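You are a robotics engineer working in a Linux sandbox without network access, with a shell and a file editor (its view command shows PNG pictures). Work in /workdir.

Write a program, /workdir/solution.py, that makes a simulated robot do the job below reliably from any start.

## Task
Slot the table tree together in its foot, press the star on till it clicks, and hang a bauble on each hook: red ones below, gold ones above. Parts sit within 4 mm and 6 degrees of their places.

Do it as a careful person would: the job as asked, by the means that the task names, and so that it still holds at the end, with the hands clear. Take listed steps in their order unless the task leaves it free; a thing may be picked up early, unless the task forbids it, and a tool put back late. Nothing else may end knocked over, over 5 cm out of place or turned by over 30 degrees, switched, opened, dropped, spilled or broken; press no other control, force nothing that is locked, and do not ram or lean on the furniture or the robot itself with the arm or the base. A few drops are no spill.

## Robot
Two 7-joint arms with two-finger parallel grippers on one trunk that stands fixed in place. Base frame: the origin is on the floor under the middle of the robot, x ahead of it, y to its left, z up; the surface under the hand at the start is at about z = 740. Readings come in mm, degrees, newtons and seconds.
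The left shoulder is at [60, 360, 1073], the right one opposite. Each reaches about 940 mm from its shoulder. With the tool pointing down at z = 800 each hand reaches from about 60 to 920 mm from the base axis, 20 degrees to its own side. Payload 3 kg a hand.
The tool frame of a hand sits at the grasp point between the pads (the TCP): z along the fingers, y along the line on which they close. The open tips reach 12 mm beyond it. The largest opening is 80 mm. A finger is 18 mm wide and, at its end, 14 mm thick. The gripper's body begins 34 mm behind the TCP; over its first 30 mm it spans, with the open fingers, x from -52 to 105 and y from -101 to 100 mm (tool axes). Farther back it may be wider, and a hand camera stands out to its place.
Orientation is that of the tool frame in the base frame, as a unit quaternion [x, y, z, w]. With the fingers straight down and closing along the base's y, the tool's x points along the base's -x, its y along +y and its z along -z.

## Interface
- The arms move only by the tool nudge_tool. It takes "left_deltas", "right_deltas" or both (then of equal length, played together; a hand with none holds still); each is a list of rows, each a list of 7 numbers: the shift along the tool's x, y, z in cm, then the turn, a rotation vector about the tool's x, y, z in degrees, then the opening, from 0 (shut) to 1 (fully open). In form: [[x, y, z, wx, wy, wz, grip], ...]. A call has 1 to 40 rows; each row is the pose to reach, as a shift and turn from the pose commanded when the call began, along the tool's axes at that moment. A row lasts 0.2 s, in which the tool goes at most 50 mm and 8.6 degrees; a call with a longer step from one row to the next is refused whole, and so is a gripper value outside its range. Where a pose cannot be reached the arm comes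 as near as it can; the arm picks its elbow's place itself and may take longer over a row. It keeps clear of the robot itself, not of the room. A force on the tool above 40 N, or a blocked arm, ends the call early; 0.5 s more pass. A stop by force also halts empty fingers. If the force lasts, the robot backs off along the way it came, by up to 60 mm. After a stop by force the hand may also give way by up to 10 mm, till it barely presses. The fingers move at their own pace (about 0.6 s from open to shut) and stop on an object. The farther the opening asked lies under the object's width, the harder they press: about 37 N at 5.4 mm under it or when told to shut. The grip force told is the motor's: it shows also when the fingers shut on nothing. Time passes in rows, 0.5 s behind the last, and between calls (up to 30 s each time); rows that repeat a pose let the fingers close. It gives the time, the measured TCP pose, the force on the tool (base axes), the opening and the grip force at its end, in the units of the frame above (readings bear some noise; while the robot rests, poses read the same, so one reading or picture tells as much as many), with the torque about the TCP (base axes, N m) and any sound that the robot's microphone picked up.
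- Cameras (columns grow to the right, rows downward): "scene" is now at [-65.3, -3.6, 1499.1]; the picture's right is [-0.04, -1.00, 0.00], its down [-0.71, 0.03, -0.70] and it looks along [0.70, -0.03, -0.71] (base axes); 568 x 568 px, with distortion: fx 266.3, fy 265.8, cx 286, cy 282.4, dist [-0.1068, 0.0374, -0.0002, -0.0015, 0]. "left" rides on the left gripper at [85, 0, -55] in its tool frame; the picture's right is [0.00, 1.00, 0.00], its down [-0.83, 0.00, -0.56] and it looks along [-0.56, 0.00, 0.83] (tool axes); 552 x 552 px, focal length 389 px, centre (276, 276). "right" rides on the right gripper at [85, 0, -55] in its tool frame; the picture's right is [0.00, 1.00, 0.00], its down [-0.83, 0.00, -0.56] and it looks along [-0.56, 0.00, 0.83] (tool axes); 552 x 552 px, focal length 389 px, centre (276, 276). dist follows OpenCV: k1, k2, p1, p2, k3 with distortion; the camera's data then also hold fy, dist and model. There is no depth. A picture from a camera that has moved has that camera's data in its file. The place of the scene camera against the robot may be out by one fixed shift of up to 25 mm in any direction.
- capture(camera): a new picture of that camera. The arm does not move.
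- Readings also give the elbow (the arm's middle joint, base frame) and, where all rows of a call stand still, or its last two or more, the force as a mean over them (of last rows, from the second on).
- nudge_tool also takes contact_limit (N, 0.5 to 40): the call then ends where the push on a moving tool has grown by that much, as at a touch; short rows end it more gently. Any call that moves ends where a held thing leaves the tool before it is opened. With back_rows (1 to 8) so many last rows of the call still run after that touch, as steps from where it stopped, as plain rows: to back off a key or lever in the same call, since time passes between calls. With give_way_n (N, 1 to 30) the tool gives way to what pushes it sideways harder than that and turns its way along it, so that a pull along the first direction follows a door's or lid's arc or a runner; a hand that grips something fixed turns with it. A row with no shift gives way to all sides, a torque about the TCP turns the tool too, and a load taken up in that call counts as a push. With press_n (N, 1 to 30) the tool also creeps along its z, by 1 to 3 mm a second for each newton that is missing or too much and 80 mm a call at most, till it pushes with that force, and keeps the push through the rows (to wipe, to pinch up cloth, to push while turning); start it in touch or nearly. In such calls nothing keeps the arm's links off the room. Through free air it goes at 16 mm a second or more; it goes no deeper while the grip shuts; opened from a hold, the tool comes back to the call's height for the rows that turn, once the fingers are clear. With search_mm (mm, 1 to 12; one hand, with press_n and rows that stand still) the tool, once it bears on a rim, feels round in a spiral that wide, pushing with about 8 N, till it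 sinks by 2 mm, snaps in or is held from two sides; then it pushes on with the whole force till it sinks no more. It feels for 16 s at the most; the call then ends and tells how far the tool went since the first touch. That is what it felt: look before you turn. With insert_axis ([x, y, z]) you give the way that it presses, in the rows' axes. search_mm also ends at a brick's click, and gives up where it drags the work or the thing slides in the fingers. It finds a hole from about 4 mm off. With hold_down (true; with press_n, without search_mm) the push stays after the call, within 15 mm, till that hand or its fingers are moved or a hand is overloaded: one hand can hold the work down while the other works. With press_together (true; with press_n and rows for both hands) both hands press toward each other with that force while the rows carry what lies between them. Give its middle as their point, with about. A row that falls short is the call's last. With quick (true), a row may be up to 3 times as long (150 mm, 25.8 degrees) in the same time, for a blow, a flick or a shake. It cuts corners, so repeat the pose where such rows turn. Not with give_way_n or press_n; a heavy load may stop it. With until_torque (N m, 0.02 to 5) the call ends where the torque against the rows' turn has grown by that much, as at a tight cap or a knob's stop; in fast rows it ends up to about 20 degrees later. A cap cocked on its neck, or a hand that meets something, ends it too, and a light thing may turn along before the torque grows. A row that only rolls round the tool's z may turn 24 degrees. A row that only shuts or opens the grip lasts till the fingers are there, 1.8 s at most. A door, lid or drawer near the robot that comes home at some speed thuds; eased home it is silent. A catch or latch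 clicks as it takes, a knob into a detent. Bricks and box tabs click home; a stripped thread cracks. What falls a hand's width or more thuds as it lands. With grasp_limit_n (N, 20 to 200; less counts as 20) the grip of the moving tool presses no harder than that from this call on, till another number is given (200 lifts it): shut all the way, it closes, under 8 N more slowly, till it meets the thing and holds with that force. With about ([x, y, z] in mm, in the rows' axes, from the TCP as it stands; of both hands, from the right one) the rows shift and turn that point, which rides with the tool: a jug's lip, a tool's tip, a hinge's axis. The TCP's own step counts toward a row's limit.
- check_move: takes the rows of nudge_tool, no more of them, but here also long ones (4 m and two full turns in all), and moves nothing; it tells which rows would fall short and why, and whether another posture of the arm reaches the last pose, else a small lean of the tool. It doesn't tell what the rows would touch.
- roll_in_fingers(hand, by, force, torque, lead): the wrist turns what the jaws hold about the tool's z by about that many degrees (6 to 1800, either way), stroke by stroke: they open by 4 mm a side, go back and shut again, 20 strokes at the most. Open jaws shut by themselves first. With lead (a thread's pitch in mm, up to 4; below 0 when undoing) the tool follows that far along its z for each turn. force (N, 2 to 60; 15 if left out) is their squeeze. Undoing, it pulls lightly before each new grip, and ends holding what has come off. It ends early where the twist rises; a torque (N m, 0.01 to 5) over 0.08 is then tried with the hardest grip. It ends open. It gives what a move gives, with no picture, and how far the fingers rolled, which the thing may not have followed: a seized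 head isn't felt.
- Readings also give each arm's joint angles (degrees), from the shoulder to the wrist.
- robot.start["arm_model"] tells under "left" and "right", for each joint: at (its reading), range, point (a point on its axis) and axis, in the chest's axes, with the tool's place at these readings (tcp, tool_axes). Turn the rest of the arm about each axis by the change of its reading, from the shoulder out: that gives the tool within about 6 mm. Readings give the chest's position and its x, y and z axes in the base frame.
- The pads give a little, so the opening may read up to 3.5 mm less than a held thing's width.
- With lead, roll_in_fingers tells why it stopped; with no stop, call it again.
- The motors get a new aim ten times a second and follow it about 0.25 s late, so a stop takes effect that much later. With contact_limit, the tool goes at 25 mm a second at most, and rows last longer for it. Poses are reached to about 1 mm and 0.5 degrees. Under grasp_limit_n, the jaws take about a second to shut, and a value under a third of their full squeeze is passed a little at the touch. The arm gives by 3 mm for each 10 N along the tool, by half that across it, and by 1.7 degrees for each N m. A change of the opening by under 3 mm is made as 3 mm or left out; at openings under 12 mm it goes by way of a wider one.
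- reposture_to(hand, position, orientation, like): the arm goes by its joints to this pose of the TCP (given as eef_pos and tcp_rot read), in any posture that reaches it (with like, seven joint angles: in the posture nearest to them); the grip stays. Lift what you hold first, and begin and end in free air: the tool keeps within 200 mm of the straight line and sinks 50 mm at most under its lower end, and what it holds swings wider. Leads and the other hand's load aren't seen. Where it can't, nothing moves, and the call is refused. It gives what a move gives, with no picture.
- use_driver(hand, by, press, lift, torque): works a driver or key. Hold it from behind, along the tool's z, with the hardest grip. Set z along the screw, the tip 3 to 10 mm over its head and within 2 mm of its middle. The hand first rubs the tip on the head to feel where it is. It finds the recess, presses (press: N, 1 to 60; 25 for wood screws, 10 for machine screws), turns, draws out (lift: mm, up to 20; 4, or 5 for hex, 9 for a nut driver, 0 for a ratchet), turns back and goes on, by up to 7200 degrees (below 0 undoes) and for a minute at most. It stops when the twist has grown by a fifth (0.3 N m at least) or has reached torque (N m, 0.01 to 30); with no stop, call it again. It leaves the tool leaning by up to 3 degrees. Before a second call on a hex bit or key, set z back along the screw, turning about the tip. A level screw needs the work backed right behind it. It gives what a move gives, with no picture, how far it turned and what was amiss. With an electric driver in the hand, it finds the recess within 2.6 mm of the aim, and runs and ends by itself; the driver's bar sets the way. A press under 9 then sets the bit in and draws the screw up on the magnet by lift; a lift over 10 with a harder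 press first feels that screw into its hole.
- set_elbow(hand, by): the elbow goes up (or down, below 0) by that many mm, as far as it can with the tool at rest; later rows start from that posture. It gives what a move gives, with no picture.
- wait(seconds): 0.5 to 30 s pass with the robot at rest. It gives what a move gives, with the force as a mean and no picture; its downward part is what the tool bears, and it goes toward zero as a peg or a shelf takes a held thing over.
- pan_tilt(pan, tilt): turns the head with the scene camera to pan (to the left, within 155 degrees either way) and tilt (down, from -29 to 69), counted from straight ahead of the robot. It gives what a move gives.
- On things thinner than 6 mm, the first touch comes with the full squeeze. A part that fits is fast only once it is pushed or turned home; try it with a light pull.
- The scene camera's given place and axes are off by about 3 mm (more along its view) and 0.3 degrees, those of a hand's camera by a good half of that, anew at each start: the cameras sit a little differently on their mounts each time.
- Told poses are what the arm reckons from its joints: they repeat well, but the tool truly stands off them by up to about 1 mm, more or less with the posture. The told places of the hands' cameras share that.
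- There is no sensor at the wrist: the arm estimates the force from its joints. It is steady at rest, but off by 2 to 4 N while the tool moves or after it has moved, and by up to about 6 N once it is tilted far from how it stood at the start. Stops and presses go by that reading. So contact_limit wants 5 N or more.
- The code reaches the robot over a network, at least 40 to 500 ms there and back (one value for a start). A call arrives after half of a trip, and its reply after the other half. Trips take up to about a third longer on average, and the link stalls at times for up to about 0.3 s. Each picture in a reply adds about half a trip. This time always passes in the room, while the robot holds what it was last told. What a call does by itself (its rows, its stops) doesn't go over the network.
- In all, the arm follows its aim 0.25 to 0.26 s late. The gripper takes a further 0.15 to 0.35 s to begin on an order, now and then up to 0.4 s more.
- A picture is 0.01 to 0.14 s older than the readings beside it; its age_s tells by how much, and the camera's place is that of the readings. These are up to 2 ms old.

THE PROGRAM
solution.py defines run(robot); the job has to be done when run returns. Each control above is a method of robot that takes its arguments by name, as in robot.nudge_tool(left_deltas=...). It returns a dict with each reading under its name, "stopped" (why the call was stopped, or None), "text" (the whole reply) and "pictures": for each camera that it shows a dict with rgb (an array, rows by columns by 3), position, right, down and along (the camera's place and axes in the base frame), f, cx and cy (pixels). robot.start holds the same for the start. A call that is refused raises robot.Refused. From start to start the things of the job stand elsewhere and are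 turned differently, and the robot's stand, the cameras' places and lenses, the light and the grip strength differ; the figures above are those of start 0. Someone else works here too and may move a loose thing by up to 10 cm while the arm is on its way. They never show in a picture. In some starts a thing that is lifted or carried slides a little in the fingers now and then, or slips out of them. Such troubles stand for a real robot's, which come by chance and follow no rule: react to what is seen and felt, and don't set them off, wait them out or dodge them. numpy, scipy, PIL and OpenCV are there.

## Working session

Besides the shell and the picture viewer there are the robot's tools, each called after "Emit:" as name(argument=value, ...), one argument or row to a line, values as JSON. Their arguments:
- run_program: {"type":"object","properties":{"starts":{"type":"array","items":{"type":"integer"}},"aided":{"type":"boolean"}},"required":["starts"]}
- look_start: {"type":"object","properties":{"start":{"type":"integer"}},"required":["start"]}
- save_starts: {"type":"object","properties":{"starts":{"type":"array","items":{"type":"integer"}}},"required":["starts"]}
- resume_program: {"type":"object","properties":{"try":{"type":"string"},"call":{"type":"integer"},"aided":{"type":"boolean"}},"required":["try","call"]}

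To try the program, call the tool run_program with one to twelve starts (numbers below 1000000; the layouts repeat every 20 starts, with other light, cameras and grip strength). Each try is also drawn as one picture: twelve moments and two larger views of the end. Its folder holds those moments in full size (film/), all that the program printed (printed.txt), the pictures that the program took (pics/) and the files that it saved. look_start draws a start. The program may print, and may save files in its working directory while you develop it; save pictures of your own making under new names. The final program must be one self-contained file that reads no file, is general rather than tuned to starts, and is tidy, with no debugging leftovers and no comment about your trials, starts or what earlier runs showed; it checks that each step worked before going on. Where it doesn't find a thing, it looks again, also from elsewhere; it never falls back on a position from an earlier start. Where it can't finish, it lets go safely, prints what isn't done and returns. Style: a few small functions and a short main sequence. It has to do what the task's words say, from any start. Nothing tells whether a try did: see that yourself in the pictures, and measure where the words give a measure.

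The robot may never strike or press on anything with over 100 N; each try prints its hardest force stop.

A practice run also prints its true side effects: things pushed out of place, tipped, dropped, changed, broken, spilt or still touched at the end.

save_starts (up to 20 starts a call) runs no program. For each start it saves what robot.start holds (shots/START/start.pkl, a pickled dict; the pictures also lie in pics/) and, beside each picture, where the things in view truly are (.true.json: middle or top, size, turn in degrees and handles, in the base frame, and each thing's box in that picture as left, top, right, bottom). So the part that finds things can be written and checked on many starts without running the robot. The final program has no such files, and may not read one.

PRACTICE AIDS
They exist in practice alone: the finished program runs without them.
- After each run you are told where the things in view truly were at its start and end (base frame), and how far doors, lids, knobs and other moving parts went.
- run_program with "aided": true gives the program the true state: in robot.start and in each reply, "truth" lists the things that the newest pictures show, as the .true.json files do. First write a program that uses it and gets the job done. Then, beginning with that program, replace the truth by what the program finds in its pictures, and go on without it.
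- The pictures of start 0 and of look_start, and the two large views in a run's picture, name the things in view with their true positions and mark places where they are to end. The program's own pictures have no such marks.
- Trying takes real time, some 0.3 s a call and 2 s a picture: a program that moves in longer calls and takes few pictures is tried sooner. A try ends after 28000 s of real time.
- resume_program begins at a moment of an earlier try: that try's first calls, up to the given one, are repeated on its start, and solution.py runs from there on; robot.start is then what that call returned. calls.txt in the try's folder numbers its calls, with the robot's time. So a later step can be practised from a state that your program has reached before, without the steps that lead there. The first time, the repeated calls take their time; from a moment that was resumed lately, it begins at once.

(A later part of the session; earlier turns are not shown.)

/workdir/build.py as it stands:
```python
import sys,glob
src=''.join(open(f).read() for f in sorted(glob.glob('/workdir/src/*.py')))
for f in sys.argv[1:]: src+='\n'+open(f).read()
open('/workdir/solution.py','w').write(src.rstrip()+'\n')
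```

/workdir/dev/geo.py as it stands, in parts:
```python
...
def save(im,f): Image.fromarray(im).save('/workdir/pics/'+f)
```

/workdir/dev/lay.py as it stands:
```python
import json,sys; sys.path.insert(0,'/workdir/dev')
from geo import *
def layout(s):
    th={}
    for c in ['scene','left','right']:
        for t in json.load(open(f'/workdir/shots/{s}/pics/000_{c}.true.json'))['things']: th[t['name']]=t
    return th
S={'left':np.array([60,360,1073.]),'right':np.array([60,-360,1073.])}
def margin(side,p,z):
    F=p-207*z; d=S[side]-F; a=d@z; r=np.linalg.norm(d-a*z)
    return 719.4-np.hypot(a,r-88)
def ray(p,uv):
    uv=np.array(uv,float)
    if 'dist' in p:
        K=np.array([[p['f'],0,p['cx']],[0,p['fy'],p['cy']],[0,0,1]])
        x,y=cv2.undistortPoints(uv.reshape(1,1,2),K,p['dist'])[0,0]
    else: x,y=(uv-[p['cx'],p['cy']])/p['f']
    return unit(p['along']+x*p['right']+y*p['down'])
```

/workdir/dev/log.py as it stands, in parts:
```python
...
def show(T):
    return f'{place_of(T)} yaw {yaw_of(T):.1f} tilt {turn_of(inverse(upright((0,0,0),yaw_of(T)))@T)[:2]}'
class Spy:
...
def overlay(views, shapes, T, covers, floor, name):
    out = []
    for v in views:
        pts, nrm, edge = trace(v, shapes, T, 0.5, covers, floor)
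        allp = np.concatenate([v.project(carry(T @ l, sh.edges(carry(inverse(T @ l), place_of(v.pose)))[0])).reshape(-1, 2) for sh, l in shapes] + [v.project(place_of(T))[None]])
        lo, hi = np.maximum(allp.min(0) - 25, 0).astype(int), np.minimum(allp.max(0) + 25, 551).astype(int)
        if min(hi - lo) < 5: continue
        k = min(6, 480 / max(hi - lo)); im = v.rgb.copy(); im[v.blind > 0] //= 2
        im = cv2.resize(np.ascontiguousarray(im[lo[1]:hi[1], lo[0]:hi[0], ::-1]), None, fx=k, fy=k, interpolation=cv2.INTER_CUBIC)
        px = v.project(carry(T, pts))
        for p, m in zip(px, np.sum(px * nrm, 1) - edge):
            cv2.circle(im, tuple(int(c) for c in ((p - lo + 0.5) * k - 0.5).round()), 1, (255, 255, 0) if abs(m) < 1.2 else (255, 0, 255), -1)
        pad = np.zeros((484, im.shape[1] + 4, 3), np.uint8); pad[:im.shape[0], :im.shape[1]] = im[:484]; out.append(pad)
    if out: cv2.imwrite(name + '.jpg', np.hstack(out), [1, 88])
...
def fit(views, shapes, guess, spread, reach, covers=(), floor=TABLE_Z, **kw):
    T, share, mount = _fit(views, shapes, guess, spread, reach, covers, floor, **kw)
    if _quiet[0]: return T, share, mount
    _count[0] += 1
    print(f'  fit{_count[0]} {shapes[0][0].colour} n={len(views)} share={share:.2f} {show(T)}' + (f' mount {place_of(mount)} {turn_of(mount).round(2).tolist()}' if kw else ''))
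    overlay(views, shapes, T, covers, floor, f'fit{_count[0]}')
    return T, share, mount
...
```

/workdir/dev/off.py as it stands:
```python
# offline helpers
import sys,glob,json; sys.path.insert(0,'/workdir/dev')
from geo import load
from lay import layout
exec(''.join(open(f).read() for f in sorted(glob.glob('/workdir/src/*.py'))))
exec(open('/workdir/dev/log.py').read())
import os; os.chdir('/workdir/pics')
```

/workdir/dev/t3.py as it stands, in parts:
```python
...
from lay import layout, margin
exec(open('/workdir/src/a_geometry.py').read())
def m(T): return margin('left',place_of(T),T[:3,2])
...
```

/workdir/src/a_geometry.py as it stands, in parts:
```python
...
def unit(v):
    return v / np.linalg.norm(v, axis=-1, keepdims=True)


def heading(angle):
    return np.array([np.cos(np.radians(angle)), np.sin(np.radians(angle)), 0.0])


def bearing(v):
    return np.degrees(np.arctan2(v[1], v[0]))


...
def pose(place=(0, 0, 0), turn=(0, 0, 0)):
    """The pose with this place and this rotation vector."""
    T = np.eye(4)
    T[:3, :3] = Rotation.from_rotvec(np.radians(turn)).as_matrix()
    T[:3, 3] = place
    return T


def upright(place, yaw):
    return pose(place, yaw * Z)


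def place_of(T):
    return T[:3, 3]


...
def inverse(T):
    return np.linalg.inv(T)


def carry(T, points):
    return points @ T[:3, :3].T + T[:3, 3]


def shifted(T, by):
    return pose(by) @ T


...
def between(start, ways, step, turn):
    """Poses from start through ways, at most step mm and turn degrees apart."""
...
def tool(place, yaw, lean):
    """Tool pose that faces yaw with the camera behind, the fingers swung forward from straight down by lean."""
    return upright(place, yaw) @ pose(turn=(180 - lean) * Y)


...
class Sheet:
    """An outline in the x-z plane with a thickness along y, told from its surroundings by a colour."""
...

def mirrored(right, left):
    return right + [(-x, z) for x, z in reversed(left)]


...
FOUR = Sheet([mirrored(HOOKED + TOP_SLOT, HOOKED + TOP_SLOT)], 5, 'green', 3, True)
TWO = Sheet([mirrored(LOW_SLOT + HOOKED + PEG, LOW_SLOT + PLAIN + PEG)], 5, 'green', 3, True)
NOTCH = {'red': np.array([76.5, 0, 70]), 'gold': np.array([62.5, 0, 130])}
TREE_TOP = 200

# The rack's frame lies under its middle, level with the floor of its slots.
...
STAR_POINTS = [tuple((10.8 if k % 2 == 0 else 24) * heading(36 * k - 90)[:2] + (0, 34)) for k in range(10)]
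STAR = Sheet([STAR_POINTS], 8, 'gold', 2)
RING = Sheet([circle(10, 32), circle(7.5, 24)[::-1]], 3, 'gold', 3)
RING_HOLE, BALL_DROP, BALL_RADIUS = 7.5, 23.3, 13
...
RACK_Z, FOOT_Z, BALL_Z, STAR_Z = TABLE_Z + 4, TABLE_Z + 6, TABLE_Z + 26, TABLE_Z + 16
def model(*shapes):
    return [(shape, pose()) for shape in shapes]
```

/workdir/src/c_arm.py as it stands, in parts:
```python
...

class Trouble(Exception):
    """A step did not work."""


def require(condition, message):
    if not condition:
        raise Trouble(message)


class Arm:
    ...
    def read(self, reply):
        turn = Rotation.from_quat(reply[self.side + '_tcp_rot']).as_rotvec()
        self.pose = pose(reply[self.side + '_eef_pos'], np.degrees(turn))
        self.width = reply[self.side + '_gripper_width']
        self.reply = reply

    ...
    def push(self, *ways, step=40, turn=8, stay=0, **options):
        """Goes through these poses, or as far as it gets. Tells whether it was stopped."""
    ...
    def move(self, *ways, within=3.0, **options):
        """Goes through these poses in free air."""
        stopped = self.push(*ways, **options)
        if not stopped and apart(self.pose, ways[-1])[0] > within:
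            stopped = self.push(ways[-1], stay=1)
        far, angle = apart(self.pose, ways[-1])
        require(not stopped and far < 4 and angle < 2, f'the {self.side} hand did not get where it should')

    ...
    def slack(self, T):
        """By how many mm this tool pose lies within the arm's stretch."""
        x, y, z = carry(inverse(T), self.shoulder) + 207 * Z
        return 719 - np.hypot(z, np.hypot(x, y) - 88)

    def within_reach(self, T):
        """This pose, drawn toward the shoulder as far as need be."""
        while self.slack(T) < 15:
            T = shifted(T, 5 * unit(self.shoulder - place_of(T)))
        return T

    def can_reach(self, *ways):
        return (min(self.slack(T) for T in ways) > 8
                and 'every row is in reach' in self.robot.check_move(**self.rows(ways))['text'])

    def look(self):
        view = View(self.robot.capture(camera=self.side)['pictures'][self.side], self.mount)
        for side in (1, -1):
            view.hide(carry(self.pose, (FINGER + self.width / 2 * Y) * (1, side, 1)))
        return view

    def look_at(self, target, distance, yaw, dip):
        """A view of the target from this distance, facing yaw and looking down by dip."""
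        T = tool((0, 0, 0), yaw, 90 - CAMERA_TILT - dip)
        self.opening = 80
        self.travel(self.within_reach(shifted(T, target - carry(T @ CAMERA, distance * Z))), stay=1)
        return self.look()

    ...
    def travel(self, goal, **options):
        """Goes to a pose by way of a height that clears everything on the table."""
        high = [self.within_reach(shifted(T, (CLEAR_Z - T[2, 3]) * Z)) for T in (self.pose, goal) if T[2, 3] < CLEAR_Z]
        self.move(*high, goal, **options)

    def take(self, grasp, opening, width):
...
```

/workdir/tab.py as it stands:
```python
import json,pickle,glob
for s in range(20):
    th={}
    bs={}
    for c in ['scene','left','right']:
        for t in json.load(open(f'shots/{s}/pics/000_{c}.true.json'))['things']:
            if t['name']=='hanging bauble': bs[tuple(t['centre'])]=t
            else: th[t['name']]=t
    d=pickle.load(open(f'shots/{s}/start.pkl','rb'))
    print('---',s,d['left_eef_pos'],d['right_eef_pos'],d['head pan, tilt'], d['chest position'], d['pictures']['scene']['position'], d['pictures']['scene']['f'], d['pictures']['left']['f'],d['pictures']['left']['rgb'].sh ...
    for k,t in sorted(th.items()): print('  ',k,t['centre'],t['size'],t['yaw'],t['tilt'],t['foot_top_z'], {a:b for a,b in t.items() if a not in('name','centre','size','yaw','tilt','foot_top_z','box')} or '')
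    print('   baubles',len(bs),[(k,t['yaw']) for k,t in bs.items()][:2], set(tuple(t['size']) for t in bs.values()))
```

```bash
cd /workdir && ls runs | tail -8; python tab.py 2>/dev/null | head -50; cat shots/0/pics/000_scene.true.json | head -c 5000
```

```text
011_start2
012_start2
013_start11
013_start2
013_start7
014_start8
015_start0
016_start17
--- 0 [510.0, 203.6, 1104.5] [425.6, -287.6, 1094.6] [-2.1, 45.2] [-0.0, -0.0, 1073.0] [ -65.3   -3.6 1499.1] 266.3 388.9 (552, 552, 3)
   bauble board [508.0, -194.0, 751.0] [190.0, 190.0, 22.0] -122.0 0 [740.0, 762.0] 
   four-hook tree half [837.0, 201.0, 844.0] [167.0, 5.0, 200.0] -131.0 0 [744.0, 944.0] 
   tree foot [730.0, -47.0, 750.0] [100.0, 100.0, 21.0] -164.0 0 [740.0, 761.0] 
   tree star [559.0, -226.0, 785.0] [14.0, 46.0, 58.0] 148.0 0 [756.0, 814.0] 
   two-hook tree half [791.0, 270.0, 850.0] [146.0, 5.0, 212.0] -131.0 0 [744.0, 956.0] 
   baubles 6 [((489.0, -111.0, 776.0), -122.0), ((508.0, -194.0, 776.0), -122.0)] {(26.0, 26.0, 46.0)}
--- 1 [585.9, 278.1, 1016.5] [560.2, -317.6, 1104.0] [-5.7, 49.7] [0.1, 0.1, 1073.0] [ -70.9   -9.2 1491.5] 313.2 388.9 (552, 552, 3)
   bauble board [510.0, -126.0, 751.0] [190.0, 190.0, 22.0] -99.0 0 [740.0, 762.0] 
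   four-hook tree half [923.0, 104.0, 844.0] [167.0, 5.0, 200.0] -153.0 0 [744.0, 944.0] 
   tree board [918.0, 147.0, 748.0] [210.0, 170.0, 16.0] -153.0 0 [740.0, 756.0] 
   tree foot [702.0, 13.0, 750.0] [100.0, 100.0, 21.0] -148.0 0 [740.0, 761.0] 
   tree star [570.0, -135.0, 785.0] [14.0, 46.0, 58.0] 171.0 0 [756.0, 814.0] 
   two-hook tree half [905.0, 185.0, 850.0] [146.0, 5.0, 212.0] -153.0 0 [744.0, 956.0] 
   baubles 6 [((460.0, -58.0, 776.0), -99.0), ((510.0, -126.0, 776.0), -99.0)] {(26.0, 26.0, 46.0)}
--- 2 [636.6, 238.6, 1044.8] [457.1, -161.7, 1051.0] [-5.6, 40.8] [0.0, 0.0, 1073.0] [ -61.2  -10.2 1506.7] 240.1 388.9 (552, 552, 3)
   bauble board [493.0, -134.0, 751.0] [190.0, 190.0, 22.0] -129.0 0 [740.0, 762.0] 
   four-hook tree half [789.0, 175.0, 844.0] [167.0, 5.0, 200.0] -149.0 0 [744.0, 944.0] 
   tree board [782.0, 218.0, 748.0] [210.0, 170.0, 16.0] -149.0 0 [740.0, 756.0] 
   tree foot [706.0, 0.0, 750.0] [100.0, 100.0, 21.0] -141.0 0 [740.0, 761.0] 
   tree star [539.0, -172.0, 785.0] [14.0, 46.0, 58.0] 141.0 0 [756.0, 814.0] 
   two-hook tree half [766.0, 255.0, 850.0] [146.0, 5.0, 212.0] -149.0 0 [744.0, 956.0] 
   baubles 6 [((485.0, -49.0, 776.0), -129.0), ((493.0, -134.0, 776.0), -129.0)] {(26.0, 26.0, 46.0)}
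--- 3 [603.7, 224.2, 1029.5] [534.4, -245.2, 1085.6] [4.9, 48.7] [-0.1, 0.1, 1073.0] [ -69.6    8.  1493. ] 317.8 388.9 (552, 552, 3)
   bauble board [445.0, -125.0, 751.0] [190.0, 190.0, 22.0] -119.0 0 [740.0, 762.0] 
   four-hook tree half [846.0, 214.0, 844.0] [167.0, 5.0, 200.0] -116.0 0 [744.0, 944.0] 
   tree board [818.0, 246.0, 748.0] [210.0, 170.0, 16.0] -116.0 0 [740.0, 756.0] 
   tree foot [754.0, 6.0, 750.0] [100.0, 100.0, 21.0] -130.0 0 [740.0, 761.0] 
   tree star [497.0, -155.0, 785.0] [14.0, 46.0, 58.0] 151.0 0 [756.0, 814.0] 
   two-hook tree half [784.0, 268.0, 850.0] [146.0, 5.0, 212.0] -116.0 0 [744.0, 956.0] 
   baubles 6 [((422.0, -43.0, 776.0), -119.0), ((445.0, -125.0, 776.0), -119.0)] {(26.0, 26.0, 46.0)}
--- 4 [664.2, 184.8, 1054.9] [499.2, -273.4, 1073.4] [-2.9, 48.5] [-0.0, 0.1, 1072.9] [ -69.2   -4.7 1493.4] 255.1 388.9 (552, 552, 3)
   bauble board [577.0, -175.0, 751.0] [190.0, 190.0, 22.0] -154.0 0 [740.0, 762.0] 
   four-hook tree half [858.0, 118.0, 844.0] [167.0, 5.0, 200.0] -167.0 0 [744.0, 944.0] 
   tree board [865.0, 161.0, 748.0] [210.0, 170.0, 16.0] -167.0 0 [740.0, 756.0] 
   tree foot [722.0, 8.0, 750.0] [100.0, 100.0, 21.0] -146.0 0 [740.0, 761.0] 
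   tree star [604.0, -229.0, 785.0] [14.0, 46.0, 58.0] 116.0 0 [756.0, 814.0] 
   two-hook tree half [861.0, 201.0, 850.0] [146.0, 5.0, 212.0] -167.0 0 [744.0, 956.0] 
   baubles 6 [((605.0, -95.0, 776.0), -154.0), ((577.0, -175.0, 776.0), -154.0)] {(26.0, 26.0, 46.0)}
--- 5 [606.1, 296.5, 1056.6] [440.7, -202.3, 1044.5] [-4.9, 49.3] [-0.0, -0.0, 1073.2] [ -70.3   -8.  1492.2] 321.6 388.9 (552, 552, 3)
   bauble board [479.0, -108.0, 751.0] [190.0, 190.0, 22.0] -150.0 0 [740.0, 762.0] 
   four-hook tree half [871.0, 138.0, 844.0] [167.0, 5.0, 200.0] -164.0 0 [744.0, 944.0] 
   tree board [875.0, 180.0, 748.0] [210.0, 170.0, 16.0] -164.0 0 [740.0, 756.0] 
   tree foot [700.0, 18.0, 750.0] [100.0, 100.0, 21.0] -148.0 0 [740.0, 761.0] 
   tree star [508.0, -160.0, 785.0] [14.0, 46.0, 58.0] 120.0 0 [756.0, 814.0] 
   two-hook tree half [869.0, 220.0, 850.0] [146.0, 5.0, 212.0] -164.0 0 [744.0, 956.0] 
   baubles 6 [((501.0, -26.0, 776.0), -150.0), ((479.0, -108.0, 776.0), -150.0)] {(26.0, 26.0, 46.0)}
--- 6 [639.4, 203.1, 1093.3] [457.8, -249.5, 1065.0] [-12.0, 45.5] [0.2, -0.0, 1073.1] [ -67.8  -20.5 1498.4] 257.5 388.9 (552, 552, 3)
   bauble board [538.0, -136.0, 751.0] [190.0, 190.0, 22.0] -120.0 0 [740.0, 762.0] 
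   four-hook tree half [835.0, 122.0, 844.0] [167.0, 5.0, 200.0] -165.0 0 [744.0, 944.0] 
{"time_s": 0.0, "things": [{"name": "tree foot", "centre": [730.0, -47.0, 750.0], "size": [100.0, 100.0, 21.0], "yaw": -164.0, "tilt": 0, "foot_top_z": [740.0, 761.0], "box": [272, 263, 303, 288]}, {"name": "four-hook tree half", "centre": [837.0, 201.0, 844.0], "size": [167.0, 5.0, 200.0], "yaw": -131.0, "tilt": 0, "foot_top_z": [744.0, 944.0], "box": [217, 229, 243, 261]}, {"name": "two-hook tree half", "centre": [791.0, 270.0, 850.0], "size": [146.0, 5.0, 212.0], "yaw": -131.0, "tilt": 0, "foot_top_z": [744.0, 956.0], "box": [197, 230, 222, 268]}, {"name": "hanging bauble", "centre": [489.0, -111.0, 776.0], "size": [26.0, 26.0, 46.0], "yaw": -122.0, "tilt": 0, "foot_top_z": [753.0, 800.0], "box": [305, 313, 313, 323]}, {"name": "hanging bauble", "centre": [508.0, -194.0, 776.0], "size": [26.0, 26.0, 46.0], "yaw": -122.0, "tilt": 0, "foot_top_z": [753.0, 800.0], "box": [328, 308, 336, 318]}, {"name": "hanging bauble", "centre": [457.0, -162.0, 776.0], "size": [26.0, 26.0, 46.0], "yaw": -122.0, "tilt": 0, "foot_top_z": [753.0, 800.0], "box": [321, 320, 329, 330]}, {"name": "hanging bauble", "centre": [540.0, -143.0, 776.0], "size": [26.0, 26.0, 46.0], "yaw": -122.0, "tilt": 0, "foot_top_z": [753.0, 800.0], "box": [313, 301, 320, 311]}, {"name": "hanging bauble", "centre": [426.0, -213.0, 776.0], "size": [26.0, 26.0, 46.0], "yaw": -122.0, "tilt": 0, "foot_top_z": [753.0, 800.0], "box": [337, 326, 346, 338]}, {"name": "hanging bauble", "centre": [477.0, -245.0, 776.0], "size": [26.0, 26.0, 46.0], "yaw": -122.0, "tilt": 0, "foot_top_z": [753.0, 800.0], "box": [344, 314, 352, 325]}, {"name": "tree star", "centre": [559.0, -226.0, 785.0], "size": [14.0, 46.0, 58.0], "yaw": 148.0, "tilt":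 0, "foot_top_z": [756.0, 814.0], "box": [333, 294, 346, 306]}, {"name": "bauble board", "centre": [508.0, -194.0, 751.0], "size": [190.0, 190.0, 22.0], "yaw": -122.0, "tilt": 0, "foot_top_z": [740.0, 762.0], "box": [296, 289, 366, 351]}]}
```

View /workdir/start0/pics/000_scene.png

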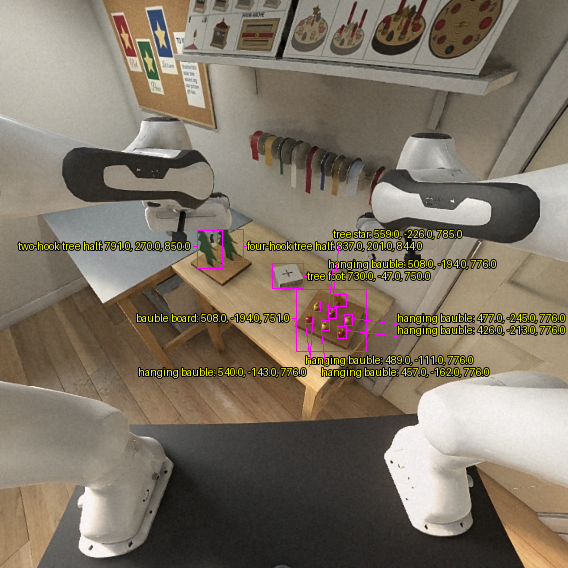

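```bash
cd /workdir && python - <<'EOF'
import re
p='src/c_arm.py'; s=open(p).read()
s=s.replace('''

class Trouble(Exception):''','''HAND = np.array([(x, y, z) for x in (-21, 21) for y in (-102, 102) for z in (-34, -100)]
                + [(105, y, z) for y in (-15, 15) for z in (-48, -80)]
                + [48 * heading(a) - z * Z for a in range(0, 360, 30) for z in range(100, 280, 43)])

# The way to the wall behind the table, and how far the hand may go that way at each height, for the reels and the shelf.
WALL, WALL_LIMIT = heading(-44), ((1055, 1095, 1320, 1390), (750, 645, 645, 500))


def wall_gap(T):
    points = carry(T, HAND)
    return np.min(np.interp(points[:, 2], *WALL_LIMIT) - points @ WALL)


class Trouble(Exception):''')
s=s.replace('''        """This pose, drawn toward the shoulder as far as need be."""
        while self.slack(T) < 15:
            T = shifted(T, 5 * unit(self.shoulder - place_of(T)))
        return T
''','''        """This pose, drawn toward the shoulder and off the wall as far as need be."""
        while self.slack(T) < 15:
            T = shifted(T, 5 * unit(self.shoulder - place_of(T)))
        return shifted(T, min(wall_gap(T), 0) * WALL)
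''')
s=s.replace('''        return (min(self.slack(T) for T in ways) > 8
''','''        return (min(min(self.slack(T) - 8, wall_gap(T)) for T in ways) > 0
''')
s=s.replace('''        self.move(*high, goal, **options)
''','''        path = between(self.pose, [*high, goal], 38, 7.5)
        self.move(*[shifted(T, min(wall_gap(T), 0) * WALL) for T in path], **options)
''')
open(p,'w').write(s)
EOF
cat > /tmp/t.py <<'EOF'
exec(open('/workdir/dev/off.py').read())
for s in range(20):
    th=layout(s); st=th['tree star']; c=np.array(st['centre']); b=th['bauble board']; f=np.array(th['tree foot']['centre'])
    yaw=b['yaw']+180
    P=np.array([c[0],c[1],790])
    print(s,'yaw',yaw,'star n',round(c@WALL),'s',round(c@heading(46)),'foot n',round(f@WALL),'s',round(f@heading(46)),[[round(wall_gap(tool(P+dz*Z,yaw,lean))) for dz in (0,25,55)] for lean in (0,20,40)], 'top', [round(wall_gap(tool((f[0],f[1],1000),y,20))) for y in (-45,0,20,45,70,90)])
EOF
python /tmp/t.py
```

```text
0 yaw 58.0 star n 559 s 226 foot n 558 s 473 [[87, 60, 39], [80, 73, 20], [74, 74, 72]] top [76, 27, 2, -14, -12, -23]
1 yaw 81.0 star n 504 s 299 foot n 496 s 497 [[151, 114, 93], [132, 109, 48], [101, 101, 79]] top [138, 89, 64, 47, 50, 39]
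2 yaw 51.0 star n 507 s 251 foot n 508 s 490 [[139, 111, 90], [136, 133, 82], [134, 134, 134]] top [126, 77, 52, 35, 38, 27]
3 yaw 61.0 star n 465 s 234 foot n 538 s 528 [[181, 154, 133], [172, 164, 109], [165, 165, 159]] top [96, 46, 21, 5, 8, -3]
4 yaw 26.0 star n 594 s 255 foot n 514 s 507 [[53, 25, 4], [58, 58, 36], [63, 63, 63]] top [120, 71, 46, 29, 32, 21]
5 yaw 30.0 star n 477 s 238 foot n 491 s 499 [[170, 143, 122], [173, 173, 148], [177, 177, 177]] top [143, 94, 69, 52, 55, 44]
6 yaw 60.0 star n 540 s 290 foot n 527 s 475 [[106, 80, 59], [98, 90, 36], [92, 92, 87]] top [107, 58, 33, 17, 19, 8]
7 yaw 62.0 star n 562 s 284 foot n 484 s 474 [[84, 57, 36], [75, 66, 11], [68, 68, 59]] top [151, 101, 76, 60, 62, 51]
8 yaw 47.0 star n 434 s 227 foot n 532 s 475 [[214, 184, 163], [213, 211, 161], [213, 213, 213]] top [102, 52, 27, 11, 14, 2]
9 yaw 39.0 star n 508 s 242 foot n 511 s 526 [[138, 110, 89], [139, 139, 100], [141, 141, 141]] top [123, 74, 49, 33, 35, 24]
10 yaw 38.0 star n 450 s 221 foot n 541 s 488 [[196, 168, 147], [198, 198, 160], [200, 200, 200]] top [93, 44, 19, 2, 5, -6]
11 yaw 46.0 star n 562 s 245 foot n 527 s 502 [[86, 56, 35], [86, 84, 35], [86, 86, 86]] top [107, 57, 33, 16, 19, 8]
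12 yaw 46.0 star n 459 s 270 foot n 531 s 460 [[189, 159, 138], [189, 186, 138], [189, 189, 189]] top [103, 54, 29, 13, 15, 4]
13 yaw 65.0 star n 514 s 284 foot n 491 s 469 [[133, 105, 84], [122, 111, 55], [113, 113, 101]] top [143, 93, 68, 52, 55, 44]
14 yaw 35.0 star n 520 s 287 foot n 529 s 493 [[126, 99, 78], [128, 128, 96], [131, 131, 131]] top [105, 55, 31, 14, 17, 6]
15 yaw 8.0 star n 527 s 207 foot n 530 s 518 [[130, 92, 71], [138, 138, 129], [146, 146, 146]] top [105, 55, 30, 14, 16, 5]
16 yaw 31.0 star n 563 s 272 foot n 479 s 473 [[83, 57, 36], [87, 87, 60], [90, 90, 90]] top [155, 105, 80, 64, 67, 56]
17 yaw 31.0 star n 603 s 204 foot n 537 s 479 [[43, 17, -4], [47, 47, 20], [50, 50, 50]] top [97, 48, 23, 7, 9, -2]
18 yaw 35.0 star n 547 s 207 foot n 468 s 490 [[99, 72, 51], [102, 102, 69], [104, 104, 104]] top [166, 116, 91, 75, 78, 67]
19 yaw 47.0 star n 536 s 297 foot n 524 s 509 [[111, 82, 61], [111, 108, 59], [110, 110, 110]] top [110, 60, 35, 19, 21, 10]
```

```bash
cd /workdir && python build.py dev/log.py dev/ex6.py && echo ok
```

```text
ok
```

Emit:
run_program(
  starts=[0],
)

```text
start 0: the program crashed; ended at 202 s after 88 calls; force stops 1, the hardest at 40 N; side effects: tree star is still touched; picture: runs/017_start0/film.png
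truly, at the start (base frame, mm): tree foot middle [730.0, -47.0, 750.0], turned -164.0 degrees; four-hook tree half middle [837.0, 201.0, 844.0], turned -131.0 degrees; two-hook tree half middle [791.0, 270.0, 850.0], turned -131.0 degrees; hanging bauble middle [489.0, -111.0, 776.0], turned -122.0 degrees; hanging bauble middle [508.0, -194.0, 776.0], turned -122.0 degrees; hanging bauble middle [457.0, -162.0, 776.0], turned -122.0 degrees; hanging bauble middle [540.0, -143.0, 776.0], turned -122.0 degrees; hanging bauble middle [426.0, -213.0, 776.0], turned -122.0 degrees; hanging bauble middle [477.0, -245.0, 776.0], turned -122.0 degrees; tree star middle [559.0, -226.0, 785.0], turned 148.0 degrees; bauble board middle [508.0, -194.0, 751.0], turned -122.0 degrees
truly, at the end (base frame, mm): tree foot middle [731.0, -47.0, 750.0], turned -164.0 degrees; four-hook tree half middle [731.0, -46.0, 846.0], turned -164.0 degrees; two-hook tree half middle [728.0, -36.0, 852.0], turned 106.0 degrees; tree star middle [528.0, -66.0, 1047.0], turned 89.0 degrees
7.1] F=[0.8, 0.1, 0.6] w=80.0 q=[20, -36, 7, 163, 5, 52, -4] 
  #78 capture {'camera': 'right'}
  fit7 gold n=1 share=0.85 [ 560.7 -225.7  756. ] yaw -122.6 tilt [0. 0.]
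  #79 t=182.2 r 11  p=[528.3, -224.8, 883.9] F=[0.1, 0.0, 0.1] w=80.0 q=[7, 7, 9, 143, -7, 25, 24] 
  #80 capture {'camera': 'right'}
  fit8 gold n=2 share=0.85 [ 559.5 -225.9  756.6] yaw -122.5 tilt [-0.  -0.4]
  #81 t=187.4 r 19  p=[551.3, -238.5, 833.5] F=[0.6, -0.5, 0.3] w=31.6 q=[16, 17, 0, 139, 58, 15, -96] 
  #82 t=189.1 r 4  p=[559.7, -225.7, 791.0] F=[-0.4, -0.6, -0.3] w=31.6 q=[15, 26, 4, 134, 63, 12, -101] 
  #83 t=191.2 r 4  p=[559.6, -225.9, 791.4] F=[-0.8, -1.1, 0.9] w=8.1 q=[15, 25, 4, 134, 63, 12, -101] 
  #84 t=193.0 r 5  p=[559.8, -225.8, 815.1] F=[-0.1, 0.0, -1.7] w=8.1 q=[16, 21, 2, 136, 58, 14, -96] 
  #85 capture {'camera': 'right'}
  #86 t=197.6 r 13  p=[520.9, -59.8, 1050.4] F=[0.2, 0.0, -0.6] w=8.1 q=[-50, -44, 97, 145, 56, -9, 7] 
  #87 capture {'camera': 'right'}
  #88 t=201.6 l 14  p=[514.6, 33.7, 1049.7] F=[0.8, -0.1, 0.7] w=79.7 q=[118, -52, -89, 146, -13, -2, -49] stops so far: 1, the hardest at 40 N | stopped in row 14 (left hand): the force on the tool passed its limit at 40 N (the readings are from after the stop); the commanded pose is now the measured one
Traceback (most recent call last):
  File "solution.py", line 785, in run
    L.look_at(place_of(R.pose @ held), 150, -80, -10)
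    ~~~~~~~~~^^^^^^^^^^^^^^^^^^^^^^^^^^^^^^^^^^^^^^^^
  File "solution.py", line 482, in look_at
    self.travel(self.within_reach(shifted(T, target - carry(T @ CAMERA, distance * Z))), stay=1)
    ~~~~~~~~~~~^^^^^^^^^^^^^^^^^^^^^^^^^^^^^^^^^^^^^^^^^^^^^^^^^^^^^^^^^^^^^^^^^^^^^^^^^^^^^^^^^
  File "solution.py", line 492, in travel
    self.move(*[shifted(T, min(wall_gap(T), 0) * WALL) for T in path], **options)
    ~~~~~~~~~^^^^^^^^^^^^^^^^^^^^^^^^^^^^^^^^^^^^^^^^^^^^^^^^^^^^^^^^^^^^^^^^^^^^
  File "solution.py", line 451, in move
    require(not stopped and far < 4 and angle < 2, f'the {self.side} hand did not get where it should')
    ~~~~~~~^^^^^^^^^^^^^^^^^^^^^^^^^^^^^^^^^^^^^^^^^^^^^^^^^^^^^^^^^^^^^^^^^^^^^^^^^^^^^^^^^^^^^^^^^^^^
  File "solution.py", line 413, in require
    raise Trouble(message)
<run_path>.Trouble: the left hand did not get where it should
```

```bash
cd /workdir && head -30 runs/017_start0/printed.txt | cut -c1-260; ls runs/017_start0/pics | tail -5
```

```text
  fit1 white n=1 share=1.00 [729.7 -47.5 746. ] yaw 16.0 tilt [0. 0.]
  fit2 white n=4 share=0.98 [731.  -47.5 746.6] yaw 16.0 tilt [0. 0.] mount [-0.1  0.3 -1.2] [-0.15, -0.06, 0.03]
  fit3 white n=1 share=0.85 [728.8 -46.2 746. ] yaw 16.0 tilt [0. 0.]
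  fit4 white n=4 share=0.89 [730.1 -47.3 746. ] yaw 16.1 tilt [0. 0.] mount [-0.6  0.9  1.3] [-0.07, 0.04, -0.09]
  halves [0.71, 0.71, 0.71, 0.59, 0.59, 0.59] four [838.  200.5 743.7] yaw -131.6 tilt [0.4 0.1] two [798.5 277.  743.3] yaw -131.5 tilt [ 0.3 -0. ]
  fit5 green n=1 share=0.96 [600.3 152.2 965.8] yaw 159.8 tilt [-0.1 -0.2]
slip [ 1.  -1.9 -1.2] yaw 0.0 tilt [ 0.1 -0.5]
  #37 t=83.5 l 20 {'contact_limit': 6} p=[711.7, -53.6, 923.2] F=[1.2, 1.4, 0.4] w=5.0 q=[45, 42, -12, 86, -28, 37, 73] stopped in row 20 (left hand): the force on the tool changed by as much as was asked; the commanded pose now lies on the row's line, as far 
lower (0, 0) 2.292395369506636
  halves [0.72, 0.72, 0.71, 0.71, 0.12, 0.12] four [730.6 -47.2 745.6] yaw -164.1 tilt [0.2 0. ]
four in foot [-0.5  0.1 -0.4] yaw -0.2 tilt [0.2 0. ]
  halves [0.79, 0.79, 0.71, 0.71] two [798.2 277.1 743.9] yaw -131.6 tilt [0.4 0. ]
  fit6 green n=1 share=0.93 [602.2 152.1 966. ] yaw 160.0 tilt [-0.1  0. ]
slip [-1.2 -2.6 -0.5] yaw 0.1 tilt [0.1 0. ]
  #64 t=144.7 l 40 {'contact_limit': 8} p=[725.1, -28.2, 1007.9] F=[-0.2, -0.9, 1.5] w=5.0 q=[44, 36, -22, 85, 48, 49, -75] 
  #65 t=149.9 l 22 {'contact_limit': 8} p=[725.4, -28.0, 942.8] F=[2.7, -1.4, 1.9] w=5.0 q=[42, 40, -19, 86, 51, 43, -79] 
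two [ 0.3 -0.2 21.8] yaw 0.2 tilt [-0.  -0.1]
  #67 t=155.5 l 18 {'contact_limit': 6} p=[725.7, -27.8, 923.4] F=[1.5, -1.0, 2.5] w=5.0 q=[42, 42, -19, 86, 53, 43, -81] stopped in row 17 (left hand): the force on the tool changed by as much as was asked; the commanded pose now lies on the row's line, as fa
lower (0, 0) 2.4891675407083937
  halves [0.82, 0.82, 0.82, 0.75, 0.75, 0.75, 0.73, 0.73, 0.73, 0.73, 0.73, 0.73] four [732.3 -46.8 746.6] yaw -164.0 tilt [0.1 0.1] two [732.  -47.  746.3] yaw 105.4 tilt [-0.2  0.2]
red [ 463.5 -162.5  766. ]
  #77 t=178.5 r 11  p=[354.7, -216.0, 1007.1] F=[0.8, 0.1, 0.6] w=80.0 q=[20, -36, 7, 163, 5, 52, -4] 
  #78 capture {'camera': 'right'}
  fit7 gold n=1 share=0.85 [ 560.7 -225.7  756. ] yaw -122.6 tilt [0. 0.]
  #79 t=182.2 r 11  p=[528.3, -224.8, 883.9] F=[0.1, 0.0, 0.1] w=80.0 q=[7, 7, 9, 143, -7, 25, 24] 
  #80 capture {'camera': 'right'}
  fit8 gold n=2 share=0.85 [ 559.5 -225.9  756.6] yaw -122.5 tilt [-0.  -0.4]
  #81 t=187.4 r 19  p=[551.3, -238.5, 833.5] F=[0.6, -0.5, 0.3] w=31.6 q=[16, 17, 0, 139, 58, 15, -96] 
  #82 t=189.1 r 4  p=[559.7, -225.7, 791.0] F=[-0.4, -0.6, -0.3] w=31.6 q=[15, 26, 4, 134, 63, 12, -101] 
  #83 t=191.2 r 4  p=[559.6, -225.9, 791.4] F=[-0.8, -1.1, 0.9] w=8.1 q=[15, 25, 4, 134, 63, 12, -101] 
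103_right.png
109_right.json
109_right.png
111_right.json
111_right.png
```

View /workdir/runs/017_start0/film.png

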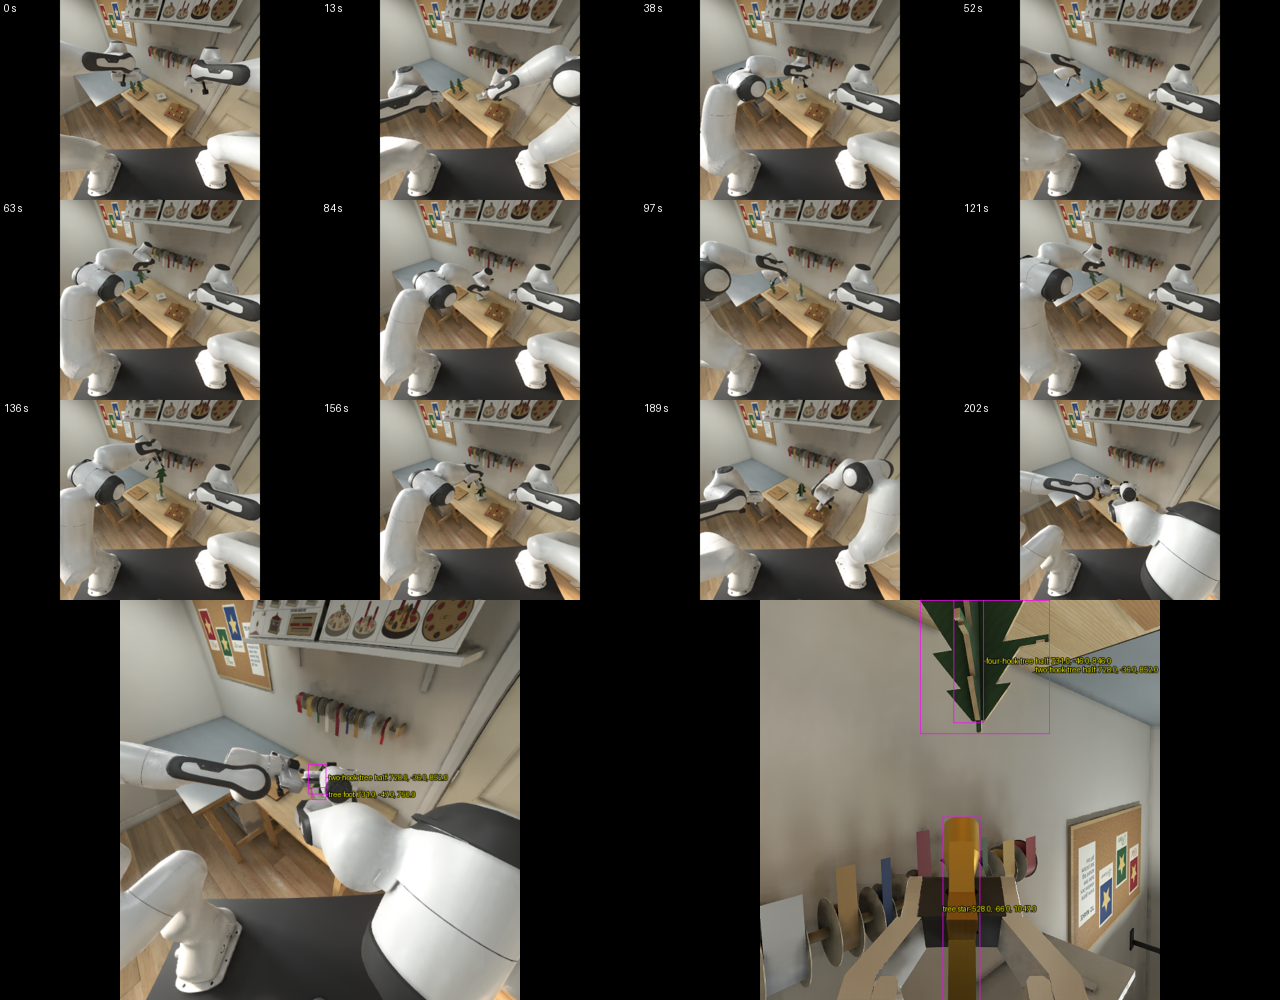

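```bash
cd /workdir && tail -8 runs/017_start0/calls.txt | cut -c1-150; cat > dev/ex7.py <<'EOF'
def run(robot):
    robot = Spy(robot)
    L, R = Arm(robot, 'left'), Arm(robot, 'right')
    L.mount, R.mount = pose([-0.6,0.9,1.3],[-0.07,0.04,-0.09]), pose([-0.1,0.3,-1.2],[-0.15,-0.06,0.03])
    R.opening = 0
    held = inverse(tool((559.6, -225.9, 791.4), 57.5, 20)) @ upright((559.5,-225.9,756.6), 57.5)
    R.move(shifted(R.pose, 40 * Z))
    R.travel(tool((480, -120, 1080), 80, 75))
    S = R.pose @ held
    print(show(S))
    L.look_at(place_of(S), 180, -100, -30)
    L.travel(L.rest)
EOF
python build.py dev/log.py dev/ex7.py
```

```text
81 187.4 s nudge_tool
82 189.1 s nudge_tool
83 191.2 s nudge_tool
84 193.0 s nudge_tool
85 193.4 s capture
86 197.6 s nudge_tool
87 198.0 s capture
88 201.6 s nudge_tool
```

Emit:
resume_program(
  try="017_start0",
  call=84,
)

```text
start 0: the program ran to its end; ended at 207 s after 5 calls; force stops 0; side effects: tree star is still touched; picture: runs/018_start0/film.png
truly, at the start (base frame, mm): tree foot middle [730.0, -47.0, 750.0], turned -164.0 degrees; four-hook tree half middle [837.0, 201.0, 844.0], turned -131.0 degrees; two-hook tree half middle [791.0, 270.0, 850.0], turned -131.0 degrees; hanging bauble middle [489.0, -111.0, 776.0], turned -122.0 degrees; hanging bauble middle [508.0, -194.0, 776.0], turned -122.0 degrees; hanging bauble middle [457.0, -162.0, 776.0], turned -122.0 degrees; hanging bauble middle [540.0, -143.0, 776.0], turned -122.0 degrees; hanging bauble middle [426.0, -213.0, 776.0], turned -122.0 degrees; hanging bauble middle [477.0, -245.0, 776.0], turned -122.0 degrees; tree star middle [559.0, -226.0, 785.0], turned 148.0 degrees; bauble board middle [508.0, -194.0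, 751.0], turned -122.0 degrees
truly, at the end (base frame, mm): tree foot middle [731.0, -47.0, 750.0], turned -164.0 degrees; four-hook tree half middle [731.0, -46.0, 846.0], turned -164.0 degrees; two-hook tree half middle [728.0, -36.0, 852.0], turned 106.0 degrees; hanging bauble middle [489.0, -111.0, 776.0], turned -122.0 degrees; hanging bauble middle [508.0, -194.0, 776.0], turned -122.0 degrees; hanging bauble middle [458.0, -162.0, 776.0], turned -122.0 degrees; hanging bauble middle [540.0, -143.0, 776.0], turned -122.0 degrees; hanging bauble middle [426.0, -213.0, 776.0], turned -122.0 degrees; hanging bauble middle [477.0, -245.0, 776.0], turned -122.0 degrees; tree star middle [481.0, -115.0, 1077.0], turned 170.0 degrees; bauble board middle [508.0, -194.0, 751.0], turned -122.0 degrees
  #1 t=194.2 r 1  p=[559.9, -225.8, 855.9] F=[-0.2, -1.0, -0.7] w=8.1 q=[19, 15, -2, 139, 50, 17, -87] 
  #2 t=197.7 r 13  p=[480.1, -119.8, 1080.3] F=[1.5, -1.4, -1.5] w=8.1 q=[41, -17, -27, 149, 91, 57, -133] 
[ 485.1  -91.8 1060.3] yaw 80.1 tilt [ -0.2 -55. ]
  #3 t=202.0 l 17  p=[501.4, 1.2, 1050.6] F=[2.9, -0.5, -0.7] w=79.7 q=[122, -94, -93, 136, -18, 22, -77] 
  #4 capture {'camera': 'left'}
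  #5 t=206.7 l 16  p=[369.0, 311.1, 1050.8] F=[1.5, 0.5, 1.7] w=79.7 q=[19, -51, -9, 167, -12, 54, 19]
```

```bash
cd /workdir && ls runs/018_start0/pics; python -c "
from PIL import Image
import glob
f=sorted(glob.glob('runs/018_start0/pics/*left.png'))[-1]
a=Image.open(f).convert('RGB'); b=a.crop((216,216,336,336)).resize((552,552),Image.BICUBIC)
W=Image.new('RGB',(1104,552)); W.paste(a,(0,0)); W.paste(b,(552,0)); W.save('pics/v.png')"
```

```text
114_left.json
114_left.png
```

View /workdir/pics/v.png

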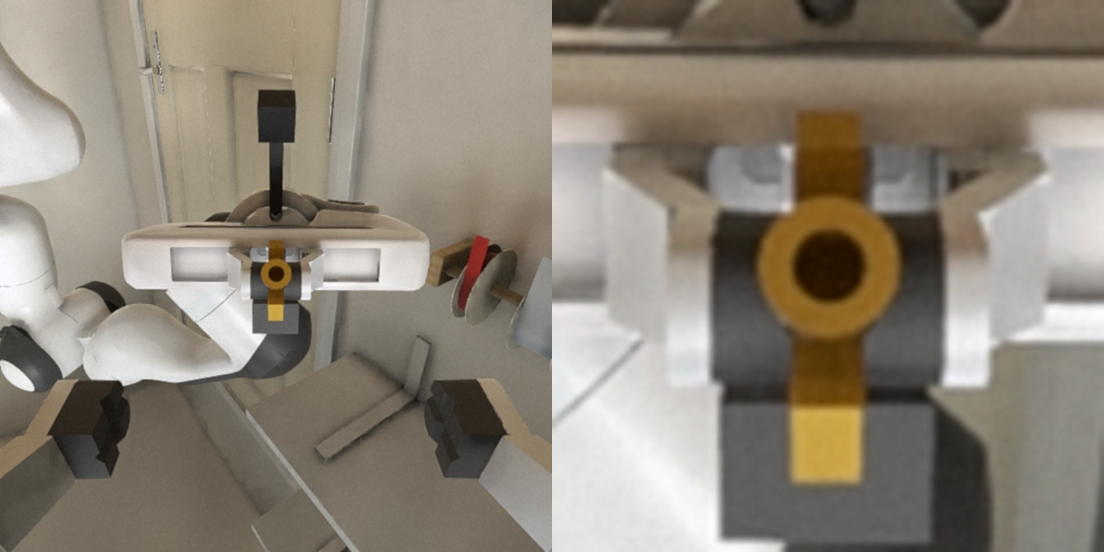

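```bash
cd /workdir && python - <<'EOF'
p='src/a_geometry.py'; s=open(p).read()
s=s.replace('''

def mirrored(right, left):''','''

class Tube:
    """The lower end of an upright tube, seen from above or from the side."""

    def __init__(self, radius, height, colour):
        self.radius, self.height, self.colour = radius, height, colour

    def edges(self, eye):
        wide = np.degrees(np.arccos(self.radius / np.linalg.norm(eye[:2])))
        sides = [(heading(bearing(eye) + a), z) for a in (wide, -wide) for z in np.arange(1.5, self.height, 0.7)]
        rim = [heading(bearing(eye) + a) for a in range(-50, 51, 10)]
        edges = [(self.radius * out + z * Z, Z, out) for out, z in sides]
        edges += [(self.radius * out, np.cross(Z, out), -Z) for out in rim]
        return map(np.array, zip(*edges))


def mirrored(right, left):''')
s=s.replace("STAR = Sheet([STAR_POINTS], 8, 'gold', 2)\n","STAR, SOCKET = Sheet([STAR_POINTS], 8, 'gold', 2), Tube(7, 11, 'gold')\n")
s=s.replace("TREE_TOP = 200\n","TREE_TOP, PEG_TOP = 200, 212\n")
open(p,'w').write(s)
EOF
sed -i 's/allp = np.concatenate(\[v.project(carry(T @ l, sh.edges(carry(inverse(T @ l), place_of(v.pose)))\[0\]))/allp = np.concatenate([v.project(carry(T @ l, list(sh.edges(carry(inverse(T @ l), place_of(v.pose))))[0]))/' dev/log.py
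cat > src/f_star.py <<'EOF'
# ---------------------------------------------------------------- pressing the star on

def peg_beside(view, tree, star):
    """The level direction across this view, and how far the peg lies that way from the star's socket."""
    across = unit(np.cross(Z, place_of(star) - place_of(view.pose)))
    half = max(tree, key=lambda half: abs(across @ tree[half][:3, 0]))
    covers = [(other, T) for other, T in tree.items() if other is not half] + [(STAR, star)]
    seen, share, _ = fit([view], model(half), tree[half], (3, 3, 3, 0, 0, 0), 6, covers, FOOT_Z + 130)
    socket, socket_share, _ = fit([view], model(SOCKET), star, (3, 3, 3, 0, 0, 0), 5)
    require(min(share, socket_share) > 0.4, 'the star is not over the peg')
    return across[:2], across @ (carry(seen, TREE_TOP * Z) - place_of(socket))


EOF
cat > dev/ex7.py <<'EOF'
def run(robot):
    robot = Spy(robot)
    L, R = Arm(robot, 'left'), Arm(robot, 'right')
    L.mount, R.mount = pose([-0.6,0.9,1.3],[-0.07,0.04,-0.09]), pose([-0.1,0.3,-1.2],[-0.15,-0.06,0.03])
    tree = {FOUR: upright((732.3,-46.8,746.6),-164), TWO: upright((732,-47,746.3),105.4)}
    R.opening = 0
    held = inverse(tool((559.6, -225.9, 791.4), 57.5, 20)) @ upright((559.5,-225.9,756.6), 57.5)
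    R.move(shifted(R.pose, 40 * Z))
    yaw = -29
    peg = carry(tree[TWO], PEG_TOP * Z)
    R.travel(upright(peg + 8 * Z, yaw) @ inverse(held), stay=1)
    side = L.look_at(peg, 270, yaw - 60, 15)
    for k in range(4):
        across, off = zip(*[peg_beside(v, tree, R.pose @ held) for v in (R.look(), side if k == 0 else L.look())])
        miss = np.append(np.linalg.solve(across, off), 0); print('miss', miss, np.array(off))
        if np.linalg.norm(miss) < 0.6: break
        goal = shifted(R.pose, miss)
        R.move(shifted(R.pose, 4 * Z), goal, stay=1)
    R.push(shifted(R.pose, miss - 4 * Z), shifted(R.pose, miss - 24 * Z), step=1.5, contact_limit=6)
    print('height', (R.pose @ held)[2, 3] - peg[2])
    R.look(); L.look()
EOF
python build.py dev/log.py dev/ex7.py
```

```text
(no output)
```

Emit:
resume_program(
  try="017_start0",
  call=84,
)

```text
start 0: the program crashed; ended at 195 s after 1 calls; force stops 0; side effects: none; picture: runs/019_start0/film.png
truly, at the start (base frame, mm): tree foot middle [730.0, -47.0, 750.0], turned -164.0 degrees; four-hook tree half middle [837.0, 201.0, 844.0], turned -131.0 degrees; two-hook tree half middle [791.0, 270.0, 850.0], turned -131.0 degrees; hanging bauble middle [489.0, -111.0, 776.0], turned -122.0 degrees; hanging bauble middle [508.0, -194.0, 776.0], turned -122.0 degrees; hanging bauble middle [457.0, -162.0, 776.0], turned -122.0 degrees; hanging bauble middle [540.0, -143.0, 776.0], turned -122.0 degrees; hanging bauble middle [426.0, -213.0, 776.0], turned -122.0 degrees; hanging bauble middle [477.0, -245.0, 776.0], turned -122.0 degrees; tree star middle [559.0, -226.0, 785.0], turned 148.0 degrees; bauble board middle [508.0, -194.0, 751.0], turned -122.0 degrees
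truly, at the end (base frame, mm): tree foot middle [731.0, -47.0, 750.0], turned -164.0 degrees; four-hook tree half middle [731.0, -46.0, 846.0], turned -164.0 degrees; two-hook tree half middle [728.0, -36.0, 852.0], turned 106.0 degrees; hanging bauble middle [489.0, -111.0, 776.0], turned -122.0 degrees; hanging bauble middle [508.0, -194.0, 776.0], turned -122.0 degrees; hanging bauble middle [458.0, -162.0, 776.0], turned -122.0 degrees; hanging bauble middle [540.0, -143.0, 776.0], turned -122.0 degrees; hanging bauble middle [426.0, -213.0, 776.0], turned -122.0 degrees; hanging bauble middle [477.0, -245.0, 776.0], turned -122.0 degrees; tree star middle [565.0, -268.0, 762.0], turned -32.0 degrees; bauble board middle [508.0, -194.0, 751.0], turned -122.0 degrees
  #1 t=194.5 r 1  p=[559.9, -225.9, 855.6] F=[-0.5, -1.1, -0.2] w=0.0 q=[19, 15, -2, 139, 50, 17, -87] stopped in row 1 (right hand): the held thing left the tool; the commanded pose is now the measured one
Traceback (most recent call last):
  File "solution.py", line 774, in run
    R.move(shifted(R.pose, 40 * Z))
    ~~~~~~^^^^^^^^^^^^^^^^^^^^^^^^^
  File "solution.py", line 466, in move
    require(not stopped and far < 4 and angle < 2, f'the {self.side} hand did not get where it should')
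    ~~~~~~~^^^^^^^^^^^^^^^^^^^^^^^^^^^^^^^^^^^^^^^^^^^^^^^^^^^^^^^^^^^^^^^^^^^^^^^^^^^^^^^^^^^^^^^^^^^^
  File "solution.py", line 428, in require
    raise Trouble(message)
<run_path>.Trouble: the right hand did not get where it should
```

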